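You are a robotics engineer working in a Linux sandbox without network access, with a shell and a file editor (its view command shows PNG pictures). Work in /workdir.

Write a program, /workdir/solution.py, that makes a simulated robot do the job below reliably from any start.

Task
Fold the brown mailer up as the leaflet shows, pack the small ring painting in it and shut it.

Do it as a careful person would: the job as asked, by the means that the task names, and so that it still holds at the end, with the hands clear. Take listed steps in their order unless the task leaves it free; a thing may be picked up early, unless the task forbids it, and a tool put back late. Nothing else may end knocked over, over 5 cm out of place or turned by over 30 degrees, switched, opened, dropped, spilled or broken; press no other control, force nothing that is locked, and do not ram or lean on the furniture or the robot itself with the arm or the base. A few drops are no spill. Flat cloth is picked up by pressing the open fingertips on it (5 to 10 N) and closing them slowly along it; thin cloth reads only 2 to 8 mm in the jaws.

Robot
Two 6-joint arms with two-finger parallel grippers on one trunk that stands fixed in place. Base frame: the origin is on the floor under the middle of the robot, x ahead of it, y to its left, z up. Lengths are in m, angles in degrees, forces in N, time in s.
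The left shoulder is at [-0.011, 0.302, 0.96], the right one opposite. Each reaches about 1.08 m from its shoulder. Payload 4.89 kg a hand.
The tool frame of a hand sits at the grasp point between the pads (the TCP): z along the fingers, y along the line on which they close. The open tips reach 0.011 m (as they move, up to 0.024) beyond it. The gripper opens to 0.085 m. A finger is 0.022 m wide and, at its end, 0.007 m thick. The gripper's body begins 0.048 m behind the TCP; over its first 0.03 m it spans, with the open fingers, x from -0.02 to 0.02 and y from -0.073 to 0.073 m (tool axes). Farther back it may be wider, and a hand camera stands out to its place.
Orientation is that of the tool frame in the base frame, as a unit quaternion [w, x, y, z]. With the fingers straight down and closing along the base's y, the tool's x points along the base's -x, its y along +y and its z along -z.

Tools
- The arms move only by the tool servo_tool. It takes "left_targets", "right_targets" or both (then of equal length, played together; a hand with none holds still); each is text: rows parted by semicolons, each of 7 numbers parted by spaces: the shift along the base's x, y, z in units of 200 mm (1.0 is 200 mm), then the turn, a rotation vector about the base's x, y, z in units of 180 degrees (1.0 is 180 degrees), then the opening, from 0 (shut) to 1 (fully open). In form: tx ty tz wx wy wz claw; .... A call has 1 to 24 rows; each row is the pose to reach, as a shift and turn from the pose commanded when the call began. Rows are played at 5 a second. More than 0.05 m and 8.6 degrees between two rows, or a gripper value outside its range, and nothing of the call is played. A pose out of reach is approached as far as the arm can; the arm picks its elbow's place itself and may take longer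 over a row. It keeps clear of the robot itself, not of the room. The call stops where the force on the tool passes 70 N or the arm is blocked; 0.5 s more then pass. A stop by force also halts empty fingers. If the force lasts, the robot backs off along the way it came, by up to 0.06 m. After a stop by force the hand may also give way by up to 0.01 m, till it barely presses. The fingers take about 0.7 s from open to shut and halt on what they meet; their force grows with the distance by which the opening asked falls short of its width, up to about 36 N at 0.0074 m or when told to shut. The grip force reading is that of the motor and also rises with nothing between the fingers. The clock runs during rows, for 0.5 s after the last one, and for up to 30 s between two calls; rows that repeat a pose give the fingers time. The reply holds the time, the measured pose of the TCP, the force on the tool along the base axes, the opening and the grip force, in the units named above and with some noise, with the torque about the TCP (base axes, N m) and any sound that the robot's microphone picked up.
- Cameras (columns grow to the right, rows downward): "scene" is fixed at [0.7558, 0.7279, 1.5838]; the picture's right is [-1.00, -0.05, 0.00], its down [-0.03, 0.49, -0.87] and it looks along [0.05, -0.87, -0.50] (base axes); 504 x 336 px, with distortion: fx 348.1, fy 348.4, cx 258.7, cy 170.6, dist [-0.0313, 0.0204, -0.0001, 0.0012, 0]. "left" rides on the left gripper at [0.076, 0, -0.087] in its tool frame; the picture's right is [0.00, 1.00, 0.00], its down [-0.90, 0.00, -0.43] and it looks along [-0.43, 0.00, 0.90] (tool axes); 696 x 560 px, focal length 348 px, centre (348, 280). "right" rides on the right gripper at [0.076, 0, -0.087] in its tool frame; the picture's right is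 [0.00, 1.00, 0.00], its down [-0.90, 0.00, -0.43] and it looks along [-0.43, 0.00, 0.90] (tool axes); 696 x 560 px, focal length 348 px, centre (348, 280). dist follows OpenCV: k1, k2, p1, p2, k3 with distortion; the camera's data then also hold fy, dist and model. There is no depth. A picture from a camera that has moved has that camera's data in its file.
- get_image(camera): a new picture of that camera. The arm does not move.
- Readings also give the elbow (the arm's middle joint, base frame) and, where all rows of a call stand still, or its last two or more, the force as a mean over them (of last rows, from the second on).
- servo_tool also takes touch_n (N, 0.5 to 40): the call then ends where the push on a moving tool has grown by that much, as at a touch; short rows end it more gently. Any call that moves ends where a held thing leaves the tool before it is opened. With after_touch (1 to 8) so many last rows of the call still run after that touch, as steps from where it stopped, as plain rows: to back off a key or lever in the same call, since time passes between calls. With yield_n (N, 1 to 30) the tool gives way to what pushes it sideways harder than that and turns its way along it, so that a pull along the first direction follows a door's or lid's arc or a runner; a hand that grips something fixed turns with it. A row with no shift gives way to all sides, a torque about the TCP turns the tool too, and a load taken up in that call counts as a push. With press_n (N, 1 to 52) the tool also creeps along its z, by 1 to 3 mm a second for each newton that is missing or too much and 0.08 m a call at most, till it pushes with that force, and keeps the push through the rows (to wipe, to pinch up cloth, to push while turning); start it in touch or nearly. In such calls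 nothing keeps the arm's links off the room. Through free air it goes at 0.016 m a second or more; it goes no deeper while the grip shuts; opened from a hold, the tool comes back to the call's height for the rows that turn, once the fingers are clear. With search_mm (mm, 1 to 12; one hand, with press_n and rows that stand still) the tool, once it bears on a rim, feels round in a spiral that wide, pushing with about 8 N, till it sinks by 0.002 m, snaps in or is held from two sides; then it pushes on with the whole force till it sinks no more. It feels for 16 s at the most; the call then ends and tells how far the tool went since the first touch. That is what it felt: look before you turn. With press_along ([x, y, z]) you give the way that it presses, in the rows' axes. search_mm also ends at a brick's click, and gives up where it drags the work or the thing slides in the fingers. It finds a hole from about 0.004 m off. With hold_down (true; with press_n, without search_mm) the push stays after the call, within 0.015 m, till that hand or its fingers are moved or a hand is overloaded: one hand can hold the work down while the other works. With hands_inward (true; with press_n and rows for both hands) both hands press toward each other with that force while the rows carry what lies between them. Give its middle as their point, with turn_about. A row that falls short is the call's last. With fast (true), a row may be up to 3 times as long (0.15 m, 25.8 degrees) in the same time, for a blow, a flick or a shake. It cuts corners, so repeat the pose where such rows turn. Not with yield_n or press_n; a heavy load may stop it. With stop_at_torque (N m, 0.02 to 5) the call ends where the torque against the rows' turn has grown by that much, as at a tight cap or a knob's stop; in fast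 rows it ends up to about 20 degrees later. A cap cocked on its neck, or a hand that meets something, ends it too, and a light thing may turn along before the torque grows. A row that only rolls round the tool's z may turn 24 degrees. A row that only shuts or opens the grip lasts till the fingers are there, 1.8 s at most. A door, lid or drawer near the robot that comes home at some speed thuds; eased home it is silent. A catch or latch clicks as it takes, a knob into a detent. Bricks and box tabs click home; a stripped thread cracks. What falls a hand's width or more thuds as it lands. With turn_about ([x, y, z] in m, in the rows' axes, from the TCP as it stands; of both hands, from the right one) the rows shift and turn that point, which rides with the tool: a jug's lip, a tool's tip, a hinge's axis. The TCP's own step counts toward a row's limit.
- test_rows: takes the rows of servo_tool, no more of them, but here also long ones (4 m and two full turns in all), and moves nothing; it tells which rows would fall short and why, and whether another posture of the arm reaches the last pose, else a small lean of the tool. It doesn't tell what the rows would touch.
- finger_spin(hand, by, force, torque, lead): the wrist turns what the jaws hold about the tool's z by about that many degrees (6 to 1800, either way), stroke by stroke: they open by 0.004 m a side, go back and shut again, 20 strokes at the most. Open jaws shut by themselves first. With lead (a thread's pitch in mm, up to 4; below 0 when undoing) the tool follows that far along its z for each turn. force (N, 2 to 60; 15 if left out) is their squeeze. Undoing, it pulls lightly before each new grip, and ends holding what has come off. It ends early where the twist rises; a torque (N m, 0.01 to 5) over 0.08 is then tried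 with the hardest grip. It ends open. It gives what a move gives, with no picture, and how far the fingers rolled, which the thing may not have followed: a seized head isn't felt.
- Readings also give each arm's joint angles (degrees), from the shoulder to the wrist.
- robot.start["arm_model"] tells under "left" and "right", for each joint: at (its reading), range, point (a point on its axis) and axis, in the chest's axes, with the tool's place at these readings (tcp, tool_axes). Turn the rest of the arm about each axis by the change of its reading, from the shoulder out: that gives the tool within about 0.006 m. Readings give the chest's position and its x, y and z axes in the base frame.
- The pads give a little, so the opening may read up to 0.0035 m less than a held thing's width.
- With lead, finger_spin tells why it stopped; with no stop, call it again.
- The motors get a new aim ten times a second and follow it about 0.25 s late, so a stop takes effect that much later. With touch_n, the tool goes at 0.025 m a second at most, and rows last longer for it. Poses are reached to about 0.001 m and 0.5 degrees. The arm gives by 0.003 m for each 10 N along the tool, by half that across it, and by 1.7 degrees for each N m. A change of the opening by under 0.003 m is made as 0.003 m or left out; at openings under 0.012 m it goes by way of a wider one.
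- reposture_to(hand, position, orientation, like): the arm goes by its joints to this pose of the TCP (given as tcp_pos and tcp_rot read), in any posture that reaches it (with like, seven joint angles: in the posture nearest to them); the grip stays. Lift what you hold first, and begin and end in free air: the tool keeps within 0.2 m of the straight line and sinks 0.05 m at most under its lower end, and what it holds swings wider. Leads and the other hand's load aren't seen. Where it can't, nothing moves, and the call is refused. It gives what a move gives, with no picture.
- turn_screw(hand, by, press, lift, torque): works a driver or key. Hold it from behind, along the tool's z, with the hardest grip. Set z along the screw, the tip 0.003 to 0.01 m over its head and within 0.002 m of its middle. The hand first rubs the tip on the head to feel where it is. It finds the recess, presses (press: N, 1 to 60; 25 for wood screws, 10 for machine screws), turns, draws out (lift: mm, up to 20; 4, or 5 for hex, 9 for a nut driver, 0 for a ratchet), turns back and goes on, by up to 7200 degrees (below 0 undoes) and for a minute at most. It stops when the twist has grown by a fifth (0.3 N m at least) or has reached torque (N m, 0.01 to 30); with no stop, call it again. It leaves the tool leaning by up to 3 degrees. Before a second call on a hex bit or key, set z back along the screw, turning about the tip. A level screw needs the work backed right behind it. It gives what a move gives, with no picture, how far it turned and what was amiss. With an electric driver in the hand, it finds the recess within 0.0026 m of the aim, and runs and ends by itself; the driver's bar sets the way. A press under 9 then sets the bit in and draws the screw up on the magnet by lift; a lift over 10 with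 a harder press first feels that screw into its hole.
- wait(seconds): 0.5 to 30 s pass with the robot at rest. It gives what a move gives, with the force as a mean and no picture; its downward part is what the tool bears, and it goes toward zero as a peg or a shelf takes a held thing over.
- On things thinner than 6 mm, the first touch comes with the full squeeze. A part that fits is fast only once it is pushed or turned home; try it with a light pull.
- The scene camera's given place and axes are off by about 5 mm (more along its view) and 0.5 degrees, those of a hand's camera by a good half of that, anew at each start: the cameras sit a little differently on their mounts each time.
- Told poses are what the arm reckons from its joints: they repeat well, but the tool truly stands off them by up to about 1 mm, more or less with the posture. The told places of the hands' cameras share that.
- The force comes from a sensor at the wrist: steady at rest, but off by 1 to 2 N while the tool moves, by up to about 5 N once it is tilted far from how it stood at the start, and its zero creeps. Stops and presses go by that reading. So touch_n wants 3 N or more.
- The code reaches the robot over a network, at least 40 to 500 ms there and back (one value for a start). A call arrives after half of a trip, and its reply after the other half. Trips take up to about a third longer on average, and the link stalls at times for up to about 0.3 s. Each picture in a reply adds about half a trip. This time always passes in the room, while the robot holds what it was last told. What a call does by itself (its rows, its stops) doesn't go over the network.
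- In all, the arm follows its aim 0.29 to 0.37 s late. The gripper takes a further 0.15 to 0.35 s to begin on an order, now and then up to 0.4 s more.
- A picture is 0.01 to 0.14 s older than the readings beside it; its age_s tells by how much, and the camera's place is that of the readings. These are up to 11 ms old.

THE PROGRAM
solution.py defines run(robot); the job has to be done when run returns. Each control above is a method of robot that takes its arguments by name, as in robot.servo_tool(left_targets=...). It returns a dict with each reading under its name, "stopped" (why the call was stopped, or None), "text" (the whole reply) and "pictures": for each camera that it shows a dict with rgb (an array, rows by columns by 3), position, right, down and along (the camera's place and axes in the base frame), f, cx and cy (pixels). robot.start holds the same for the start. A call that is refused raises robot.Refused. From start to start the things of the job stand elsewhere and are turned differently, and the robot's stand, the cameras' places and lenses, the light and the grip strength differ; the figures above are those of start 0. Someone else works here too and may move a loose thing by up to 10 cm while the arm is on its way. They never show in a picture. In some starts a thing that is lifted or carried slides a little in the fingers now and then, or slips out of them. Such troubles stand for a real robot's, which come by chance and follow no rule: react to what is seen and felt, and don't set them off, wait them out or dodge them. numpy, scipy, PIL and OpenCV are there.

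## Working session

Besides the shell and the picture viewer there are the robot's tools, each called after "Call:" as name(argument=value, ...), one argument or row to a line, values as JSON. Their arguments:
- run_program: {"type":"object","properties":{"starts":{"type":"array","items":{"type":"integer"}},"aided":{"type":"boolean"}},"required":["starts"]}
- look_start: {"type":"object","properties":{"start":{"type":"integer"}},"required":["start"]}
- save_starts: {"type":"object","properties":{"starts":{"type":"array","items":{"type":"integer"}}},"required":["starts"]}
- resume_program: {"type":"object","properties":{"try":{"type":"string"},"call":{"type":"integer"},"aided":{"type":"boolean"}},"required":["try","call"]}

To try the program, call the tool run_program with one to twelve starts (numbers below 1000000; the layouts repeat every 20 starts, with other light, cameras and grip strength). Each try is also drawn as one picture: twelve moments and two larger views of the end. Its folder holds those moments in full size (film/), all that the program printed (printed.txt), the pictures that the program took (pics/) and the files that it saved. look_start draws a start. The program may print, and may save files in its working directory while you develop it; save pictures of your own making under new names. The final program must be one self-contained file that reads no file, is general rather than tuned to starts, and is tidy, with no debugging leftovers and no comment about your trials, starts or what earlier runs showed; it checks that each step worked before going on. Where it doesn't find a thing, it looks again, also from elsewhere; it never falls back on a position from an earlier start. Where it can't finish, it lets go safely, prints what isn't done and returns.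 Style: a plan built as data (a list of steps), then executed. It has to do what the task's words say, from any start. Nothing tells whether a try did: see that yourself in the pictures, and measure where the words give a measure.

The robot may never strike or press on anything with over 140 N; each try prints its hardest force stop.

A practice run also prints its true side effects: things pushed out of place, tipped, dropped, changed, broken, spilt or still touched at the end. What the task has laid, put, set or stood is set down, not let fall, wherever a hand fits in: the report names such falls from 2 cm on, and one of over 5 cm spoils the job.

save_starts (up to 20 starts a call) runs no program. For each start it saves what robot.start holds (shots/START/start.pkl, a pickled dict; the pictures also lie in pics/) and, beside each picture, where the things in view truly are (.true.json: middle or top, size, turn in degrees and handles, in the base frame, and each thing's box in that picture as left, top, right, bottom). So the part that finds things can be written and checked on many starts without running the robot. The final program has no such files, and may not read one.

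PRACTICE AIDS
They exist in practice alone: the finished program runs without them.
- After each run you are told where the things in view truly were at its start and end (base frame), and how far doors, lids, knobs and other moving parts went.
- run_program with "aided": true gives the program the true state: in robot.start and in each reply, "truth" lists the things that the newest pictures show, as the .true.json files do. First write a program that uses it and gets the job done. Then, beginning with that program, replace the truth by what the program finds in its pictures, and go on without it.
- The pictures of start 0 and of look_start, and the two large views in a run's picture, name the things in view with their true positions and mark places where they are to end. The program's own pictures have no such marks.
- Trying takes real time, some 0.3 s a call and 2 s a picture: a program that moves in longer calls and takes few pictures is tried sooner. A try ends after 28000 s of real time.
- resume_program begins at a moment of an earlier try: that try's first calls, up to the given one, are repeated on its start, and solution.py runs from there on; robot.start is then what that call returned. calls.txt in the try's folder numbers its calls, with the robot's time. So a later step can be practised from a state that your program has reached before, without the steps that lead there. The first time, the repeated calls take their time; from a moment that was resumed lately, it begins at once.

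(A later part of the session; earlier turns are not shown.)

View /workdir/runs/142_start713/film.png

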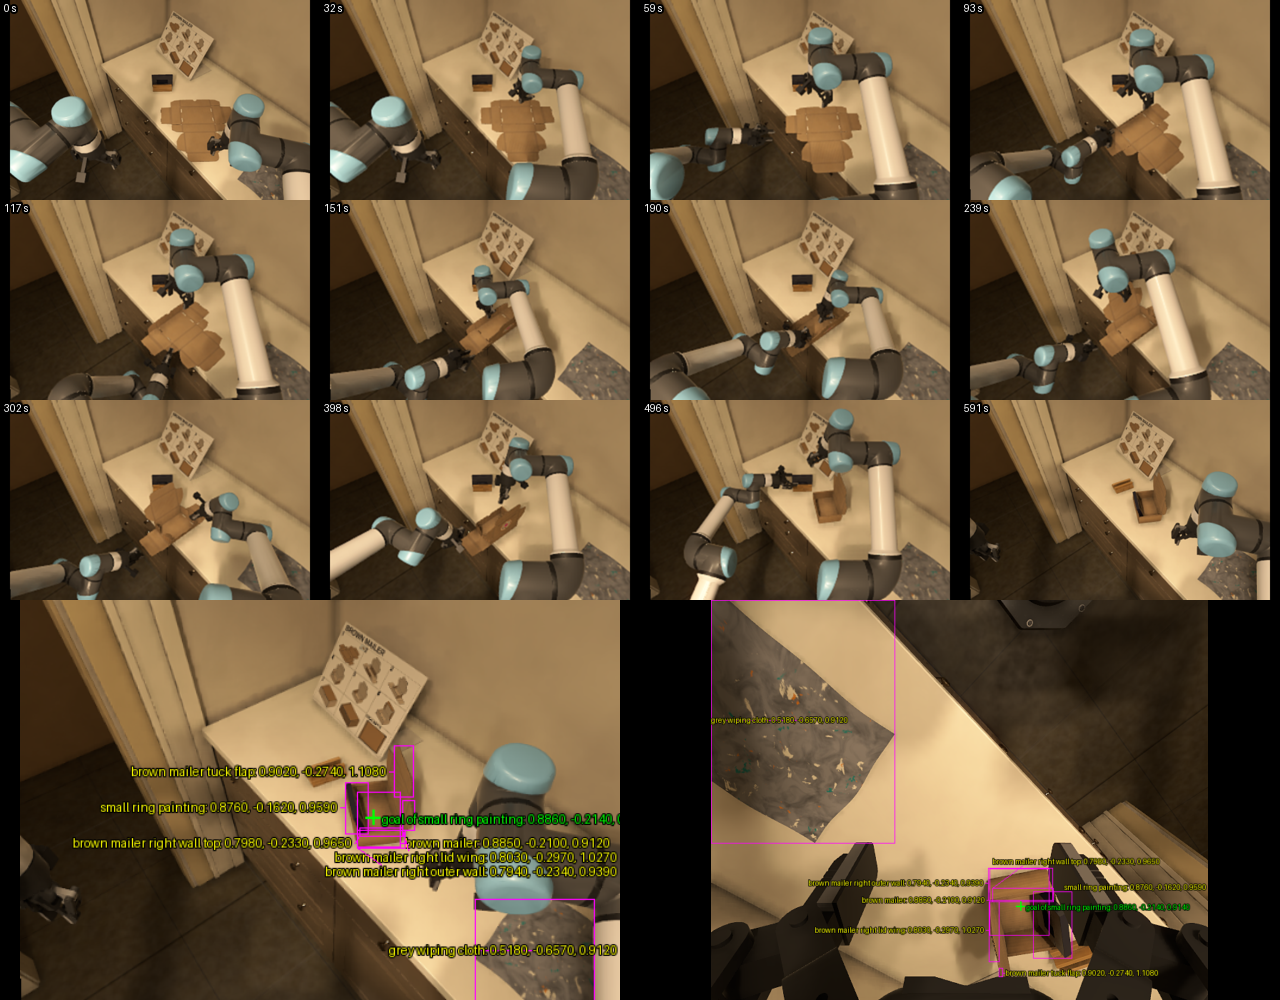

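```bash
cd /workdir && tail -n 28 runs/142_start713/calls.txt | cut -c1-230; cat src/20_rig.py
```

```text
225 541.9 s servo_tool
226 542.1 s get_image
227 544.5 s servo_tool
228 546.6 s servo_tool
229 549.3 s servo_tool
230 550.7 s servo_tool
231 551.9 s servo_tool
232 554.8 s servo_tool
233 555.0 s get_image
234 557.4 s servo_tool
235 559.5 s servo_tool
236 562.4 s servo_tool
237 563.8 s servo_tool
238 565.0 s servo_tool
239 567.7 s servo_tool
240 567.9 s get_image
241 570.2 s servo_tool
242 572.3 s servo_tool
243 575.0 s servo_tool
244 576.4 s servo_tool
245 577.7 s servo_tool
246 580.5 s servo_tool
247 580.8 s get_image
248 583.1 s servo_tool
249 585.1 s servo_tool
250 587.8 s servo_tool
251 589.3 s servo_tool
252 590.5 s servo_tool

# ---------------------------------------------------------------- the robot

FULL_OPEN = 85.0        # mm
PAD_HALF_WIDTH = 11.0   # mm
TIP_THICKNESS = 7.0     # mm
CAMERA_PLACE = np.array([0.076, 0.0, -0.087])
ROW_SHIFT = 0.045       # m
ROW_TURN = 7.9          # degrees
ROWS_PER_CALL = 22
OUT_OF_REACH = "out of reach"
ARM_GAP = 35.0          # mm that the robot keeps between its arms
OWN_GAP = 24.0          # the same between a gripper and its own forearm
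STAND_CORNER = (96.0, -153.0)   # mm ahead of and above an arm's foot: what the robot keeps free round its stand
# Ways round what lies between two poses, in mm outward and up. A load is kept over the counter.
DETOURS = [(0, 0), (0, 70), (0, 150), (0, 240), (110, 0), (110, 130), (220, 60), (220, 240)]
CARRYING_DETOURS = [(0, 0), (0, 25), (0, 50), (0, 80), (0, 120), (0, 180), (0, 240), (60, 70), (60, 150)]
MAKING_WAY = (0, 250)   # mm aside from its home that an idle hand goes, at first and if that is not enough
AMPLE_ROOM = 9.0        # room is counted in degrees to a joint's limit, or in half the mm to a thing
FULL_ROOM = 15.0        # more than this is of no use

# Balls that cover an arm: (count, radius) for each link from the foot out, and (x, y, z, radius)
# in the tool's axes for the gripper behind its fingers. Radii and places are in mm.
LINK_BALLS = [(2, 75), (1, 108), (6, 66), (2, 65), (7, 48), (2, 50), (2, 45), (4, 42)]
UPPER_ARM, FOREARM, WRIST, GRIPPER, CAMERA = 3, 11, 18, 26, 29     # the first ball of each
GRIPPER_BALLS = np.array([(0, 45, -60, 22), (0, -45, -60, 22), (0, 0, -68, 22), (48, 0, -98, 18), (78, 0, -96, 20)])
BODY_RADII = np.r_[[radius for count, radius in LINK_BALLS for _ in range(count)], GRIPPER_BALLS[:, 3]]


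def tip_reach(opening):
    """How far (mm) the fingertips stand beyond the TCP at this opening (mm)."""
    return np.sqrt(57.5 ** 2 - (opening / 2 - 5.7) ** 2) - 33.0


def tip_pose(point, axes, opening=0.0):
    """The pose (TCP in m, tool axes, opening in mm) that puts the middle of the fingertips on `point`."""
    return point - MM * tip_reach(opening) * axes[:, 2], axes, opening


def finger_balls(opening):
    half, tip = opening / 2, tip_reach(opening)
    return np.array([(0, side * y, z, radius) for side in (1, -1)
                     for y, z, radius in ((half + 4, tip - 9, 12), (half + 12, tip - 34, 20))])


def gap_between(centres, radii, other_centres, other_radii=0.0):
    """The least gap (mm) between two sets of balls."""
    return ((distance.cdist(centres, other_centres) / MM - other_radii).min(axis=1) - radii).min()


def moved(pose, shift):
    return pose[0] + shift, pose[1], pose[2]


def opened(pose, opening):
    return pose[0], pose[1], opening


def tipped(pose, pitch):
    """The pose turned about the TCP so that the fingers point `pitch` degrees farther down."""
    place, axes, opening = pose
    return place, turning(unit(cross(UP, axes[:, 2])), pitch) @ axes, opening


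def backed(pose, way):
    """The pose drawn back along the fingers by `way` mm. Level fingers also dip, so that the wrist clears the stand."""
    fingers = pose[1][:, 2]
    return moved(tipped(pose, way / 4) if abs(fingers[2]) < 0.1 else pose, -MM * way * fingers)


def closing_in(pose, way):
    """Poses along the last `way` mm to this one."""
    return [backed(pose, part * way) for part in (1, 0.7, 0.4, 0)]


def densify(start, poses, shift=ROW_SHIFT, turn=ROW_TURN):
    """Rows that lead from `start` through `poses` in steps no longer than given."""
    rows = []
    for pose in poses:
        step, spin = pose[0] - start[0], rotvec(pose[1] @ start[1].T)
        count = int(max(1, np.ceil(np.linalg.norm(step) / shift - 1e-6),
                        np.ceil(np.degrees(np.linalg.norm(spin)) / turn - 1e-6)))
        for part in np.arange(1, count + 1) / count:
            rows.append((start[0] + part * step, from_rotvec(part * spin) @ start[1], pose[2]))
        start = pose
    return rows


def first_row(words):
    """The number of the first row that the robot's words name."""
    return int(re.search(r"row (\d+)", words)[1])


class Arm:
    """Kinematics of one arm, used to choose between ways of doing a move."""

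    def __init__(self, model, chest):
        self.used = [i for i, axis in enumerate(model["axis"]) if np.any(axis)]
        self.zero = np.array(model["at"])[self.used]
        self.range = np.array(model["range"])[self.used]
        self.points = np.array(model["point"])[self.used] + chest
        self.axes = np.array([unit(model["axis"][i]) for i in self.used])
        self.tcp = np.array(model["tcp"]) + chest
        self.tool = np.array(model["tool_axes"]).T
        self.base = self.points[0]

    def forward(self, joints):
        """TCP, tool axes, and the point and axis of every joint."""
        turn, shift, points, axes = np.eye(3), np.zeros(3), [], []
        for point, axis, angle in zip(self.points, self.axes, joints - self.zero):
            points.append(turn @ point + shift)
            axes.append(turn @ axis)
            turn = turn @ turning(axis, angle)
            shift = points[-1] - turn @ point
        return turn @ self.tcp + shift, turn @ self.tool, np.array(points), np.array(axes)

    def solve(self, pose):
        """The joint angles that give the pose in the arm's present posture, or None if it is too far."""
        p, a = self.points, self.axes
        centre = p[4] + a[4] * ((p[5] - p[4]) @ a[4])
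        spin = pose[1] @ self.tool.T
        wrist = pose[0] + spin @ (centre - self.tcp) - p[0]
        offset = (centre - p[0]) @ a[1] / np.hypot(wrist[0], wrist[1])
        if abs(offset) >= 1:
            return None
        across = np.sign(cross(centre - p[0], a[1])[2]) * np.degrees(np.arccos(offset))
        pan = angle_about(a[0], a[1], heading(bearing(wrist) + across))
        undo = turning(a[0], -pan)
        wrist, spin = undo @ wrist + p[0], undo @ spin
        pitch = angle_about(a[1], cross(a[1], a[5]), cross(a[1], spin @ a[5]))
        pitched = turning(a[1], pitch)
        yaw = angle_about(a[4], a[5], pitched.T @ spin @ a[5])
        roll = angle_about(a[5], a[4], (pitched @ turning(a[4], yaw)).T @ spin @ a[4])
        upper, fore, span = (v - a[1] * (v @ a[1]) for v in
                             (p[2] - p[1], p[3] - p[2], wrist - pitched @ (centre - p[3]) - p[1]))
        bend = (span @ span - upper @ upper - fore @ fore) / (2 * np.sqrt((upper @ upper) * (fore @ fore)))
        if abs(bend) >= 1:
            return None
        bent = angle_about(a[1], upper, fore)
        elbow = np.sign(bent) * np.degrees(np.arccos(bend)) - bent
        lift = angle_about(a[1], upper + turning(a[1], elbow) @ fore, span)
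        change = [pan, lift, elbow * (a[2] @ a[1]), (pitch - lift - elbow) * (a[3] @ a[1]), yaw, roll]
        middle = self.range.mean(axis=1)
        return middle + wrap(self.zero + change - middle)

    def slack(self, joints):
        """Degrees left to the nearest joint limit or to the wrist's singularity."""
        wrist = min(abs(joints[4]), 180 - abs(joints[4])) - 10
        return min((joints - self.range[:, 0]).min(), (self.range[:, 1] - joints).min(), wrist)

    def body(self, joints):
        """Centres of the balls that cover the arm and its gripper; their radii are BODY_RADII."""
        tcp, tool, p, axes = self.forward(joints)
        elbow = p[2] + axes[2] * ((p[1] - p[2]) @ axes[2])
        knuckle, palm = p[5] - 0.12 * tool[:, 2], tcp - 0.1 * tool[:, 2]
        chain = np.array([p[0] - 0.15 * UP, p[0], p[1], elbow, p[2], p[3], p[4], knuckle, palm])
        links = [chain[i] + np.outer(np.arange(1, count + 1) / count, chain[i + 1] - chain[i])
                 for i, (count, _) in enumerate(LINK_BALLS)]
        return np.vstack(links + [tcp + MM * GRIPPER_BALLS[:, :3] @ tool.T])

    def gap_to_stand(self, centres, radii):
        ahead, above = np.maximum((centres - self.base)[:, ::2] / MM - STAND_CORNER, 0).T
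        return (np.hypot(ahead, above) - radii).min()


class Room:
    """What the arms keep clear of. The edge's frame has u along the counter's edge and v into it."""

    def __init__(self):
        self.edge = None
        self.things = {}    # name -> points that cover it

    def gap_to_counter(self, centres, radii):
        if self.edge is None:
            return np.inf
        local = self.edge.to_local(centres)
        return (np.hypot(np.minimum(local[:, 1], 0), np.maximum(local[:, 2], 0)) - radii).min()

    def gap_to_things(self, centres, radii):
        return min((gap_between(centres, radii, points) for points in self.things.values()), default=np.inf)


class Hand:
    """One arm with its gripper and camera."""

    def __init__(self, robot, name, room):
        self.robot, self.name, self.room, self.other = robot, name, room, None
        self.arm = Arm(robot.start["arm_model"][name], np.array(robot.start["chest position"]))
        self.reply = robot.start
        self.pose = self.home = self.measured(min(FULL_OPEN, self.width))
        self.home_joints, self.foot = self.joints, self.arm.body(self.joints)[:UPPER_ARM]
        self.busy = False               # at work, so that it cannot make way for the other hand
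        self.load = np.empty((0, 4))    # balls that cover what is carried, as GRIPPER_BALLS
        self.barred = []                # poses at which the robot has found itself in its own way
        self.sounds = ""
        self.mount, self.brown = np.zeros(6), None  # the camera's error, and the tint of card in it

    def read(self, key):
        return self.reply[f"{self.name}_{key}"]

    def measured(self, opening):
        w, x, y, z = self.read("tcp_rot")
        return np.array(self.read("tcp_pos")), Rotation.from_quat([x, y, z, w]).as_matrix(), opening

    @property
    def width(self):
        return self.read("gripper_width") / MM

    @property
    def tip(self):
        place, axes, _ = self.measured(0)
        return place + MM * tip_reach(self.width) * axes[:, 2]

    @property
    def joints(self):
        return np.array(self.read("joint angles"))[self.arm.used]

    @property
    def force(self):
        return np.array(self.reply.get(f"{self.name}_mean force", self.read("ft_force")))

    def send(self, rows, **options):
        """Play the rows of one call. Returns the robot's words on those that fell short, if any did."""
        text = ";".join(
            " ".join(f"{x:.5f}" for x in (*(place - self.pose[0]) / 0.2,
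                                          *rotvec(axes @ self.pose[1].T) / np.pi, opening / FULL_OPEN))
            for place, axes, opening in rows)
        self.reply = self.robot.servo_tool(**{f"{self.name}_targets": text}, **options)
        self.sounds += f" {self.reply.get('heard', '')}"
        short = "".join(words for key, words in self.reply.items() if OUT_OF_REACH in key)
        self.pose = self.measured(rows[-1][2]) if short or self.reply["stopped"] or "press_n" in options else rows[-1]
        return short

    def play(self, rows, **options):
        """Play rows, in as many calls as they need; tell why they stopped early, if they did."""
        while rows:
            start, chunk, rows = self.pose, rows[:ROWS_PER_CALL], rows[ROWS_PER_CALL:]
            short, why = self.send(chunk, **options), self.reply["stopped"]
            if short and np.linalg.norm(self.pose[0] - chunk[-1][0]) > 0.012:
                # An arm that stays at the end of its room may swing into another posture, so it goes back.
                self.barred += chunk[-1:] * ("robot's body" in short)
                self.send(densify(self.pose, [start, *chunk][first_row(short) - 1:-1][::-1])[:ROWS_PER_CALL + 2])
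                return OUT_OF_REACH
            if why and "left the tool" in why and not len(self.load):
                # Card that pried the fingers apart has sprung free: nothing was lost.
                rows = chunk[first_row(why) - 1:] + rows
            elif why:
                if "left the tool" in why:
                    self.load = self.load[:0]
                return why
            if short or why:
                rows = densify(self.pose, rows[:1]) + rows[1:]
        return None

    def go_home(self, aside=0):
        """Go to where the hand began, or `aside` mm farther from the other arm."""
        goal = moved(opened(self.home, self.pose[2]), MM * aside * unit(self.arm.base - self.other.arm.base))
        if np.linalg.norm(self.pose[0] - goal[0]) > 0.01:
            self.play(self.route(goal))

    def clear_way(self, rows):
        """The other arm makes way if it is idle and these rows would come near it."""
        for aside, need in zip(MAKING_WAY, (AMPLE_ROOM, 2)):
            if not self.other.busy and self.room_at(rows, self.other.joints) < min(need, self.room_at(rows)):
                self.other.go_home(aside)

    def move(self, *poses, shift=ROW_SHIFT, settle=0):
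        """Go through the poses on straight lines; the move has to run to its end."""
        rows = densify(self.pose, poses, shift)
        self.clear_way(rows)
        why = self.play(rows + rows[-1:] * settle)
        if why:
            raise Trouble(f"the {self.name} hand was stopped ({why})")

    def touch(self, pose, force):
        """Move toward the pose until the tool meets something; tell whether it did."""
        rows = densify(self.pose, [pose])
        self.clear_way(rows)
        return self.play(rows, touch_n=force) is not None

    def approach(self, pose):
        """Go to the pose, giving up at the first touch."""
        if self.touch(pose, 9):
            raise Trouble(f"the {self.name} hand met something on its way")

    def dwell(self):
        """Stay as long as a crease needs to take its set."""
        self.move(self.pose, settle=18)

    def grip(self, opening):
        """Open or shut the fingers where they are."""
        self.play([opened(self.pose, opening)] * 3)

    def press(self, force, *poses, hold=False):
        """Push down with this force, where the hand is or along the poses."""
        rows = densify(self.pose, poses, shift=0.009) or [self.pose] * 6
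        self.play(rows, press_n=force, press_along=[0, 0, -1], hold_down=hold)

    def rise(self, height):
        """Go straight up by `height` mm from a press, and take the aim from where the tool then is."""
        self.move(moved(self.pose, UP * height * MM), settle=1)
        self.pose = self.measured(self.pose[2])

    def room_at(self, poses, beside=None, in_air=False):
        """The least room that the poses leave beside the other arm at these joint angles, or else beside its foot.

        In the air the fingers and their load count too, and so do the things on the counter.
        """
        room, last = np.inf, None
        other = self.other.foot if beside is None else self.other.arm.body(beside)
        for pose in poses:
            joints = self.arm.solve(pose)
            if joints is None or (last is not None and np.abs(joints - last).max() > 150):
                return -np.inf
            if any(np.abs(pose[0] - place).max() < 0.015 and np.abs(pose[1] - axes).max() < 0.15
                   for place, axes, _ in self.barred):
                return -np.inf
            centres, radii, last = self.arm.body(joints), BODY_RADII, joints
            gap = min(gap_between(centres, radii, other, radii[:len(other)]) - ARM_GAP,
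                      gap_between(centres[GRIPPER:CAMERA], radii[GRIPPER:CAMERA],
                                  centres[FOREARM:WRIST], radii[FOREARM:WRIST]) - OWN_GAP)
            if in_air:
                balls = np.vstack([finger_balls(pose[2]), self.load])
                centres = np.vstack([centres, pose[0] + MM * balls[:, :3] @ pose[1].T])
                radii = np.r_[radii, balls[:, 3]]
                gap = min(gap, self.room.gap_to_things(centres[FOREARM:], radii[FOREARM:]))
            gap = min(gap, self.room.gap_to_counter(centres[UPPER_ARM:], radii[UPPER_ARM:]),
                      self.arm.gap_to_stand(centres[FOREARM:], radii[FOREARM:]))
            room = min(room, self.arm.slack(joints), gap / 2)
        return room

    def first_free(self, poses):
        """The first of these poses that leaves any room, or else the one that lacks least."""
        return max(poses, key=lambda pose: min(1.0, self.room_at([pose])))

    def gap_to(self, points, poses):
        """The least distance (mm) between these points and the arm, up to the gripper's body, at poses in reach."""
        return min(gap_between(self.arm.body(self.arm.solve(pose)), BODY_RADII, points) for pose in poses)

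    def swing(self, start, goal):
        """Rows along the straight line to `goal`, the wrist turning the way its joints allow."""
        first, last = self.arm.solve(start), self.arm.solve(goal)
        if first is None or last is None:
            return densify(start, [goal])
        count = int(np.abs(last - first).max() // 30) + 1
        return densify(start, [(start[0] + part * (goal[0] - start[0]),
                                self.arm.forward(first + part * (last - first))[1], goal[2])
                               for part in np.arange(1, count) / count] + [goal])

    def route(self, goal):
        """The shortest rows to `goal` through free air that leave ample room, or None if there are none."""
        def room(rows):
            return self.room_at(rows, self.other.joints, in_air=True)

        if self.room_at([goal], self.other.joints) < 0:
            return None
        ways, enough = (CARRYING_DETOURS, AMPLE_ROOM / 2) if len(self.load) else (DETOURS, AMPLE_ROOM)
        detours = [MM * (up * UP - out * self.room.edge.v) for out, up in ways]
        ends = min(enough, room([self.pose]), room([goal])) - 1
        best, most = None, min(0, ends)
        for first, last in sorted(itertools.product(detours, detours), key=lambda pair: np.abs(pair).sum()):
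            start, end = moved(self.pose, first), moved(goal, last)
            rows = densify(self.pose, [start] * int(first.any())) + self.swing(start, end)
            rows += densify(end, [goal] * int(last.any()))
            left = room(densify(self.pose, rows, shift=0.025))
            if left > most:
                best, most = rows, left
            if most >= ends and best:
                break
        return best

    def travel(self, goal, settle=0):
        """Go to `goal` through free air. If the way is barred, an idle arm and then an empty one go home first."""
        self.busy = True
        remedies = [(self.other, aside) for aside in MAKING_WAY if not self.other.busy]
        for hand, aside in [(None, 0)] + remedies + [(self, 0)] * (not len(self.load)):
            if hand:
                hand.go_home(aside)
            rows = self.route(goal)
            why = self.play(rows + rows[-1:] * settle) if rows else OUT_OF_REACH
            if why is None:
                return
            if why != OUT_OF_REACH:
                raise Trouble(f"the {self.name} hand was stopped ({why})")
        raise Trouble(f"the {self.name} arm finds no way to where it is needed")
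```

```bash
cd /workdir && cat src/60_job.py src/70_moving.py
```

```text
# ---------------------------------------------------------------- what the robot knows

class Job:
    """The hands, and what the right hand's camera has shown of the mailer, the painting and the counter."""

    def __init__(self, robot):
        self.robot, self.room = robot, Room()
        self.left, self.right = Hand(robot, "left", self.room), Hand(robot, "right", self.room)
        self.left.other, self.right.other = self.right, self.left
        self.box, self.folds, self.locked, self.painting = None, {}, {}, None
        self.ground, self.first_views, self.height_felt = None, None, False
        self.stations = {}
        self.wary = True    # whether to glance at a thing before a hand closes in on it

    @property
    def edge(self):
        return self.room.edge

    @property
    def flat(self):
        return self.folds.get("front", 0) < 45

    def note_mailer(self, state):
        self.box, self.folds = frame_of(state), {name: state[name] for name in PANELS if state.get(name, 0) > 8}
        self.room.things["mailer"] = self.box.to_base(card_points(self.folds))

    def note_painting(self, state):
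        self.painting = state
        self.room.things["painting"] = PAINTING.rim(state)[0][::3]

    def packed(self):
        return np.abs(self.box.to_local(frame_of(self.painting).origin)[:2]).max() < BASE_V + 10

    def picture(self):
        return View(self.robot.get_image(camera="right")["pictures"]["right"], self.right)

    def view_of(self, target, azimuth=-90, span=430, slants=(18, 30, 42)):
        """A picture of the target, from as near to this azimuth (from the counter's edge) as the arm gets.

        Where the target lies too far off, the camera aims short of it.
        """
        homeward = MM * heading(bearing(self.right.arm.base - target))
        options = itertools.product(range(-120, 121, 15), slants, (0, 100, 200), range(0, 301, 60))
        poses = (vantage(target + short * homeward, self.edge.yaw + azimuth + turn, slant, span + more)
                 for turn, slant, more, short in sorted(options, key=lambda option: np.abs(option) @ (1, 3, 1, 4)))
        roomy = (pose for pose in poses if self.right.room_at([pose], self.left.joints, in_air=True) > 5)
        for pose in itertools.islice(roomy, 40):
            if self.right.route(pose):
                self.right.travel(pose, settle=1)
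                break
        self.left.busy = self.right.busy = False
        return self.picture()

    def beside_painting(self, view):
        """The view without the part in which a painting that stands in the box hides the card."""
        if self.painting and self.painting["lean"] > 45 and self.packed():
            view = copy.copy(view)
            view.seen = view.seen & (cv2.dilate(PAINTING.mask(view, self.painting), np.ones((15, 15), np.uint8)) == 0)
        return view, card_evidence(view, self.edge)

    def recognise(self, view, hoped):
        """Note the mailer as the picture shows it, with or without the folds `hoped` for; tell whether it does."""
        for turns in ((0,), range(-60, 61, 20)):
            state, share = find_mailer(*self.beside_painting(view), state_of(self.box, self.folds),
                                       hoped, self.locked, turns)
            if share > 0.55:
                self.note_mailer(state)
                return True
        return False

    def look(self, hoped=None):
        """Find the mailer anew, from elsewhere and farther off if need be; return the picture that shows it."""
        middle = self.room.things["mailer"].mean(axis=0)
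        for azimuth, span in ((-90, 430), (-45, 430), (-135, 430), (-90, 560)):
            view = self.view_of(middle, azimuth, span)
            if self.recognise(view, hoped or {}):
                return view
        raise Trouble("the mailer is not to be seen")

    def look_for_painting(self):
        """Find the painting outside the box, near where it was last or else along the counter."""
        here = self.edge.to_local(self.box.origin)[0]
        spots = [painting_pose(self.painting)[0]] if self.painting else []
        for spot in spots + [self.edge.at(here + along, 150) for along in (-250, 0, -450, 300, 550)]:
            for _ in range(3):
                state, share = find_painting([self.view_of(spot, azimuth, 380) for azimuth in (-90, 0)], self.edge)
                if share < 0.1:
                    break
                aim, spot = spot, painting_pose(state)[0]
                if share > 0.28 and np.linalg.norm(spot - aim) < 0.09:
                    return self.note_painting(state)
        raise Trouble("the painting is not to be seen")

    def confirm(self, thing="mailer"):
        """Glance at the thing before a hand closes in: it has to lie where it was seen."""
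        if not self.wary:
            return
        view = self.picture()
        if thing == "painting" and not self.packed():
            share = agreement(view, painting_evidence(view, self.edge), PAINTING, self.painting)
        else:
            share = agreement(*self.beside_painting(view), MAILER, state_of(self.box, self.folds))
        if share < 0.25:
            raise Trouble(f"the {thing} is no longer where it was")


# ---------------------------------------------------------------- finding things and moving the mailer about

WORK_DEPTH = 70.0   # mm from the counter's edge to the mailer's middle: a finger then fits under its near side
PRESSED_TIP = 2.2   # mm above the counter that a fingertip's lowest edge reads when it presses on the flat card
DRAG_LEAD = 1.24    # the fingertips creep on the card, so they go this much farther than it is to go
# Where the flat blank can be pinched, on either side of it.
SPOTS = [(45, -88), (75, -88), (116, -85), (116, -95), (182, -28), (182, 28), (120, 86), (118, 95), (103, 190),
         (45, 256), (0, 256)]


def glimpse_blank(job):
    """The first sight of the blank and the counter's edge; the hand turns and tips till it has both."""
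    hand, view = job.right, View(job.robot.start["pictures"]["right"], job.right)
    start = hand.pose
    for tip, turn in ((0, 0), (20, 0), (20, 45), (20, -45), (35, 0), (0, 0)):
        if tip or turn or hand.pose is not start:
            hand.move((start[0], turning(UP, turn) @ turning([0, -1, 0], tip) @ start[1], FULL_OPEN), settle=1)
            view = job.picture()
        hand.brown = card_tint(view)
        state, share = find_blank(view)
        job.room.edge = find_counter_edge([view], MM * state["z"], job.left.arm.base) if share > 0.6 else None
        if job.edge:
            return job.note_mailer(state)
    raise Trouble("no flat mailer is to be seen on the counter")


def adjust_camera(job, height=None):
    """Correct the camera's mount so that all first views agree on the blank, at this height if it is known."""
    views, state = job.first_views
    spreads = dict(x=20, y=20, yaw=5, **({"z": 20} if height is None else {}))
    state, share = MAILER.fit([(view, card_evidence(view, job.edge)) for view in views],
                              state if height is None else {**state, "z": height / MM}, spreads, job.right.mount)
    if share < 0.7:
        raise Trouble("the pictures disagree on where the mailer lies")
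    above = [view for view in views if job.edge.to_local(view.told_place)[1] > -30] or views
    edge = find_counter_edge(above, MM * state["z"], job.left.arm.base, job.edge) or job.edge
    job.room.edge = Frame([*edge.origin[:2], MM * state["z"]], edge.yaw)
    job.first_views = views, state


def survey(job):
    """Look the counter over, from several sides."""
    job.right.mount[:] = 0
    if job.box is None:
        glimpse_blank(job)
    else:
        job.look()
    middle = job.box.to_base(BLANK_MIDDLE)
    views = [job.view_of(middle + MM * along * job.edge.u, azimuth)
             for along, azimuth in ((0, 0), (200, -90), (-220, -90), (0, -180))]
    job.first_views = views, state_of(job.box, {})
    adjust_camera(job)
    job.note_mailer(job.first_views[1])
    job.ground = Ground(job.edge, *job.first_views)
    painting, share = find_painting(views, job.edge)
    job.painting = painting if share > 0.05 else None
    job.look_for_painting()


def close_in(job, hand, ready, stand_off, thing="mailer"):
    """Go to the pose along the fingers, after a last glance at the thing; from less far off where room is short."""
    hand.travel(hand.first_free(backed(ready, part * stand_off) for part in (1.0, 0.85, 0.7)), settle=1)
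    job.confirm(thing)
    hand.approach(ready)


def shut_on(hand, thickness):
    """Shut the fingers on a thing of this thickness; it reads thicker if it lies askew between them."""
    hand.grip(0)
    if not 0.75 * thickness - 0.5 < hand.width < thickness + 4.6:
        raise Trouble(f"the {hand.name} hand's fingers did not find what they were to hold")


def take_hold(job, hand, pose, opening, stand_off, thing="mailer"):
    close_in(job, hand, opened(pose, opening), stand_off, thing)
    shut_on(hand, CARD if thing == "mailer" else PAINTING_THICKNESS)


def let_go(hand, opening, way):
    """Open the fingers and draw them back."""
    hand.grip(opening)
    hand.move(backed(hand.pose, way))


def press_floor(job, above, force):
    """The right hand's shut fingers go to the card and press; `above` gives their pose for a height."""
    hand = job.right
    hand.travel(hand.first_free(above(height) for height in range(150, 119, -5)), settle=1)
    job.confirm()
    hand.move(above(75))
    hand.approach(above(14))
    hand.touch(above(-6), 5)
    hand.press(force, hold=True)
    if hand.force[2] < force / 2 or abs(job.box.to_local(hand.tip)[2] - CARD) > 9:
        raise Trouble("the right hand did not come to bear on the card")


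def drag_blank(job):
    """Press on the flat blank and draw it to the counter's edge. The press also tells the counter's height."""
    hand, box = job.right, job.box
    station = job.edge.to_local(folding_station(job).to_base(BLANK_MIDDLE))[0]
    way = min((job.edge.at(station + along, WORK_DEPTH) - box.to_base(BLANK_MIDDLE) for along in range(-120, 161, 20)),
              key=lambda way: np.linalg.norm(way) / MM / 4 + crowding(
                  job, [Frame(box.origin + part * way, box.yaw) for part in np.linspace(0, 1, 8)]))
    spot = max(itertools.product((-40, 0, 40), (0, 30, 90)), key=lambda spot: -abs(job.edge.to_local(
        box.at(*spot) + way)[1] - WORK_DEPTH) - abs(spot[0]) - abs(spot[1] - 30))
    axes = max((tool_axes(dipping(job.edge.v, pitch), heading(job.edge.yaw + side))
                for pitch in (90, 80) for side in (-90, -45, -135, 0)),
               key=lambda axes: min(AMPLE_ROOM, hand.room_at(
                   [tip_pose(box.at(*spot, height), axes) for height in (150, 0)], job.left.joints)))
    press_floor(job, lambda height: tip_pose(box.at(*spot, height), axes), 17)
    height = hand.tip[2]
    hand.press(17, moved(hand.pose, DRAG_LEAD * way), hold=True)
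    height = min(height, hand.tip[2]) - MM * (PRESSED_TIP + np.abs(axes[2, :2]) @ (PAD_HALF_WIDTH, TIP_THICKNESS))
    hand.rise(20)
    if not job.height_felt:
        adjust_camera(job, height)
        job.height_felt, job.stations = True, {}
    job.note_mailer(state_of(Frame([*(box.origin + way)[:2], job.edge.origin[2]], box.yaw), job.folds))
    hand.move(moved(hand.pose, 0.07 * UP))


def crowding(job, frames, folds=None):
    """A cost for how near the mailer comes to other things in these places."""
    points = card_points(job.folds if folds is None else folds)
    short = [max(0.0, 25 - job.ground.gap(frame.to_base(points))) for frame in frames]
    return 5 * (max(short) + np.mean(short))


def course(job, goal, turn, middle, via=None):
    """The mailer's places on its way to the goal. It turns about its point `middle`: at `via`, or as it goes."""
    stops = [(job.box.to_base(middle), 0)] + ([] if via is None else [(via, 0), (via, turn)])
    stops += [(goal.to_base(middle), turn)]
    frames = [job.box]
    for (first, turned), (last, to_turn) in zip(stops, stops[1:]):
        count = int(np.ceil(max(np.linalg.norm(last - first) / 0.02, abs(to_turn - turned) / 7)))
        for part in np.linspace(0, 1, count + 1)[1:]:
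            pivot = Frame(first + part * (last - first), job.box.yaw + turned + part * (to_turn - turned))
            frames.append(Frame(pivot.to_base(-middle), pivot.yaw))
    return frames


def blank_grips(job, frames):
    """Ways for the left hand to pinch the overhanging blank, each with its poses for as long as it overhangs."""
    for pitch, (u, v), side, way, camera in itertools.product((0, 12), SPOTS, (1, -1), range(0, 360, 15), (1, -1)):
        overhanging = itertools.takewhile(lambda frame: job.edge.to_local(frame.at(side * u, v))[1] < -22
                                          and abs(wrap(frame.yaw + way - job.edge.yaw - 90)) < 55, frames)
        yield [tipped(pinch(frame, "base", {}, (side * u, v), way, camera, lift=0.7 + pitch / 1.4), pitch)
               for frame in overhanging]


def wall_grips(job, frames):
    """Ways for the right hand to carry the box along by its front wall."""
    for (u, way), camera in itertools.product(((0, 90), (20, 110), (-20, 70)), (1, -1)):
        yield [pinch(frame, "front", job.folds, (u, -84), way, camera, lift=0.5) for frame in frames]


def clear_of_card(job, pose):
    centres = pose[0] + MM * GRIPPER_BALLS[:, :3] @ pose[1].T
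    return gap_between(centres, GRIPPER_BALLS[:, 3], job.room.things["mailer"]) > 14


def alike(job, box, place):
    miss = job.edge.to_local(box.origin) - job.edge.to_local(place.origin)
    return abs(miss[0]) < 20 and abs(miss[1]) < 8 and abs(wrap(box.yaw - place.yaw)) < 4


def longest_grip(job, hand, grips, stand_off):
    """The poses of that grip which the hand can keep up longest."""
    best = (0, -np.inf, [])
    usable = [poses for poses in grips if poses[1:] and clear_of_card(job, poses[0])]
    for poses in sorted(usable, key=len, reverse=True):
        if len(poses) < best[0] or best[:2] >= (len(poses), AMPLE_ROOM):
            break
        rooms = list(itertools.takewhile(lambda room: room > 4, (
            hand.room_at(closing_in(pose, stand_off) + [before], hand.other.joints)
            for before, pose in zip(poses[:1] + poses, poses))))
        best = max(best, (len(rooms), min(rooms + [AMPLE_ROOM]), poses[:len(rooms)]), key=lambda option: option[:2])
    return best[2]


def stroke(job, goal, passed):
    """Slide the mailer toward the goal as far as one grip takes it, but not back to a place that it has `passed`."""
    hands, grips, middle, opening, stand_off = (([job.left], blank_grips, BLANK_MIDDLE, 38, 80) if job.flat else
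                                                ([job.right, job.left], wall_grips, np.zeros(3), 31, 55))
    turn, along = wrap(goal.yaw - job.box.yaw), job.edge.to_local(goal.to_base(middle))[0]
    vias = [None] + [job.edge.at(along + u, depth) for u in range(-120, 161, 20)
                     for depth in ([WORK_DEPTH] if job.flat else [WORK_DEPTH, 50, 130])]
    courses = [course(job, goal, way, middle, via) for via in vias for way in (turn, turn - np.sign(turn) * 360)]
    rated = sorted(((3 * len(frames) + crowding(job, frames), frames) for frames in courses), key=lambda pair: pair[0])
    for hand in hands:
        options = []
        for cost, frames in rated[:16]:
            poses = longest_grip(job, hand, grips(job, frames), stand_off)
            end, remaining = frames[len(poses) - 1], len(frames) - len(poses)
            if len(poses) >= min(4, len(frames)) and not any(alike(job, end, place) for place in passed):
                options.append((cost + 3 * remaining, poses, end))
                if job.flat or not remaining:
                    break
        if options:
            _, poses, end = min(options, key=lambda option: option[0])
            take_hold(job, hand, poses[0], opening, stand_off)
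            hand.move(*poses[1:])
            job.note_mailer(state_of(end, job.folds))
            return let_go(hand, opening, stand_off)
        hand.go_home()
    raise Trouble("no grip is found that would move the mailer on")


def bring(job, goal):
    """Slide the mailer about till it is seen at the goal."""
    passed = []
    while not alike(job, job.box, goal):
        if len(passed) == 10:
            raise Trouble("the mailer does not get to where it is needed")
        passed.append(job.box)
        if job.flat and job.edge.to_local(job.box.to_base(BLANK_MIDDLE))[1] > WORK_DEPTH + 30:
            drag_blank(job)
        else:
            stroke(job, goal, passed)
        job.look()


def worth(room):
    """What room is worth against other costs: the first few degrees count most."""
    return min(10 * room, 100 * room - 180)


def ease(tasks):
    """The worth of the least room that the tasks leave: each is a hand, its poses, and the other hand's pose meanwhile.

    The mailer never comes to lie just where it should, so poses near the end of an arm's reach cost extra.
    """
    room, stretch = FULL_ROOM, 0
    for hand, poses, other in tasks:
        beside = None if other is None else hand.other.arm.solve(other)
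        room = min(room, hand.room_at(poses, beside))
        for pose in poses:
            away = MM * unit(pose[0] - hand.arm.base)
            stretch = max(stretch, sum(hand.arm.solve(moved(pose, way * away)) is None for way in (3, 6, 12, 20)))
    return worth(room) - 60 * stretch


def places(job, shifts, depths, turns):
    """Places for the mailer: shifted along the counter from where it is, at a depth from the edge, and turned."""
    here = job.edge.to_local(job.box.origin)[0]
    return [Frame(job.edge.at(here + shift, depth), job.edge.yaw + turn)
            for shift, depth, turn in itertools.product(shifts, depths, turns)]


def shift_to(job, place):
    return (place.origin - job.box.origin) @ job.edge.u / MM


def folding_station(job, side=1):
    """Where the tray is folded: at the counter's edge, with this side toward the robot."""
    def turned(box, side):
        return Frame(box.origin, box.yaw + 90 - 90 * side)

    def merit(place):
        tasks = [(job.left, [backed(ear_pinch(place, wall, angle), way) for angle, way in
                             ((0, 70), (0, 0), (70, 0), (WALL_OVERFOLD, 0), (86, 60))], None) for wall in ENDS]
        for near in (1, -1):
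            box = turned(place, near)
            hold = floor_hold(box, near, CARD)
            tasks += [(job.right, [floor_hold(box, near, 150), hold], None),
                      (job.left, [ear_push(box, near, end, 90) for end in (1, -1)], hold),
                      (job.left, side_raise(box, near)[::8] + side_roll(box, near, (45, 90)), hold)]
        clamp = ear_clamp(box, 1)
        tasks += [(job.right, [backed(clamp, 70), clamp], None),
                  (job.left, ear_draw(box, -1)[::5] + side_squeeze(box, -1)[:1], clamp)]
        return (ease(tasks) - crowding(job, [place], {})
                - crowding(job, [Frame(place.origin, yaw) for yaw in range(0, 360, 20)], UPRIGHT) / 3
                - 10 * abs(wrap(place.yaw + 90 - job.edge.yaw)) - abs(shift_to(job, place)) / 20)

    if "folding" not in job.stations:
        job.stations["folding"] = max(places(job, range(-300, 301, 20), [WORK_DEPTH], (-90, -100, -80)), key=merit)
    return turned(job.stations["folding"], side)


def turned_station(job):
    return folding_station(job, -1)


def packing_station(job):
    """Where the painting is put in: well back from the edge and from its holder, with the lid behind the box."""
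    def merit(box):
        card = box.to_base(card_points(job.folds))
        packing = 2 * best_pick(job, picks, box).merit() if picks else 0
        packing += worth(max(push.room_beside(card) for push in pushes)) if pushes else 0
        apart = np.linalg.norm(box.origin - frame_of(job.painting).origin) / MM
        return packing - crowding(job, [box]) + job.edge.to_local(box.origin)[1] / 4 - abs(apart - 400) / 10

    if "packing" not in job.stations:
        picks, pushes = painting_picks(job), needed_pushes(job)
        job.stations["packing"] = max(places(job, range(-180, 221, 40), (100, 140, 170, 200), (0, -30)), key=merit)
    return job.stations["packing"]


def closing_station(job):
    """Where the box is shut: there both hands reach its lid."""
    def merit(box):
        flap = [flap_pinch(box, 0, 0), flap_pinch(box, -18, 104)]
        tasks = [(job.right, flap, None), (job.left, [backed(tray_hold(box), 60), tray_hold(box)], None),
                 (job.right, lid_tuck(box)[::2], None)]
        for side in (1, -1):
            holder, hold = job.left if side > 0 else job.right, lid_hold(box, side)
            tasks += [(holder, [backed(hold, 80), hold], None),
                      (holder.other, [wing_push(box, side, 0, 50), wing_push(box, side, WING_OVERFOLD)], hold)]
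        return (ease(tasks) - crowding(job, [box]) - abs(wrap(box.yaw - job.edge.yaw - 60)) / 3
                + job.edge.to_local(box.origin)[1] - abs(shift_to(job, box)) / 50)

    if "closing" not in job.stations:
        job.stations["closing"] = max(places(job, range(-180, 211, 30), (WORK_DEPTH, 50), range(30, 91, 15)), key=merit)
    return job.stations["closing"]
```

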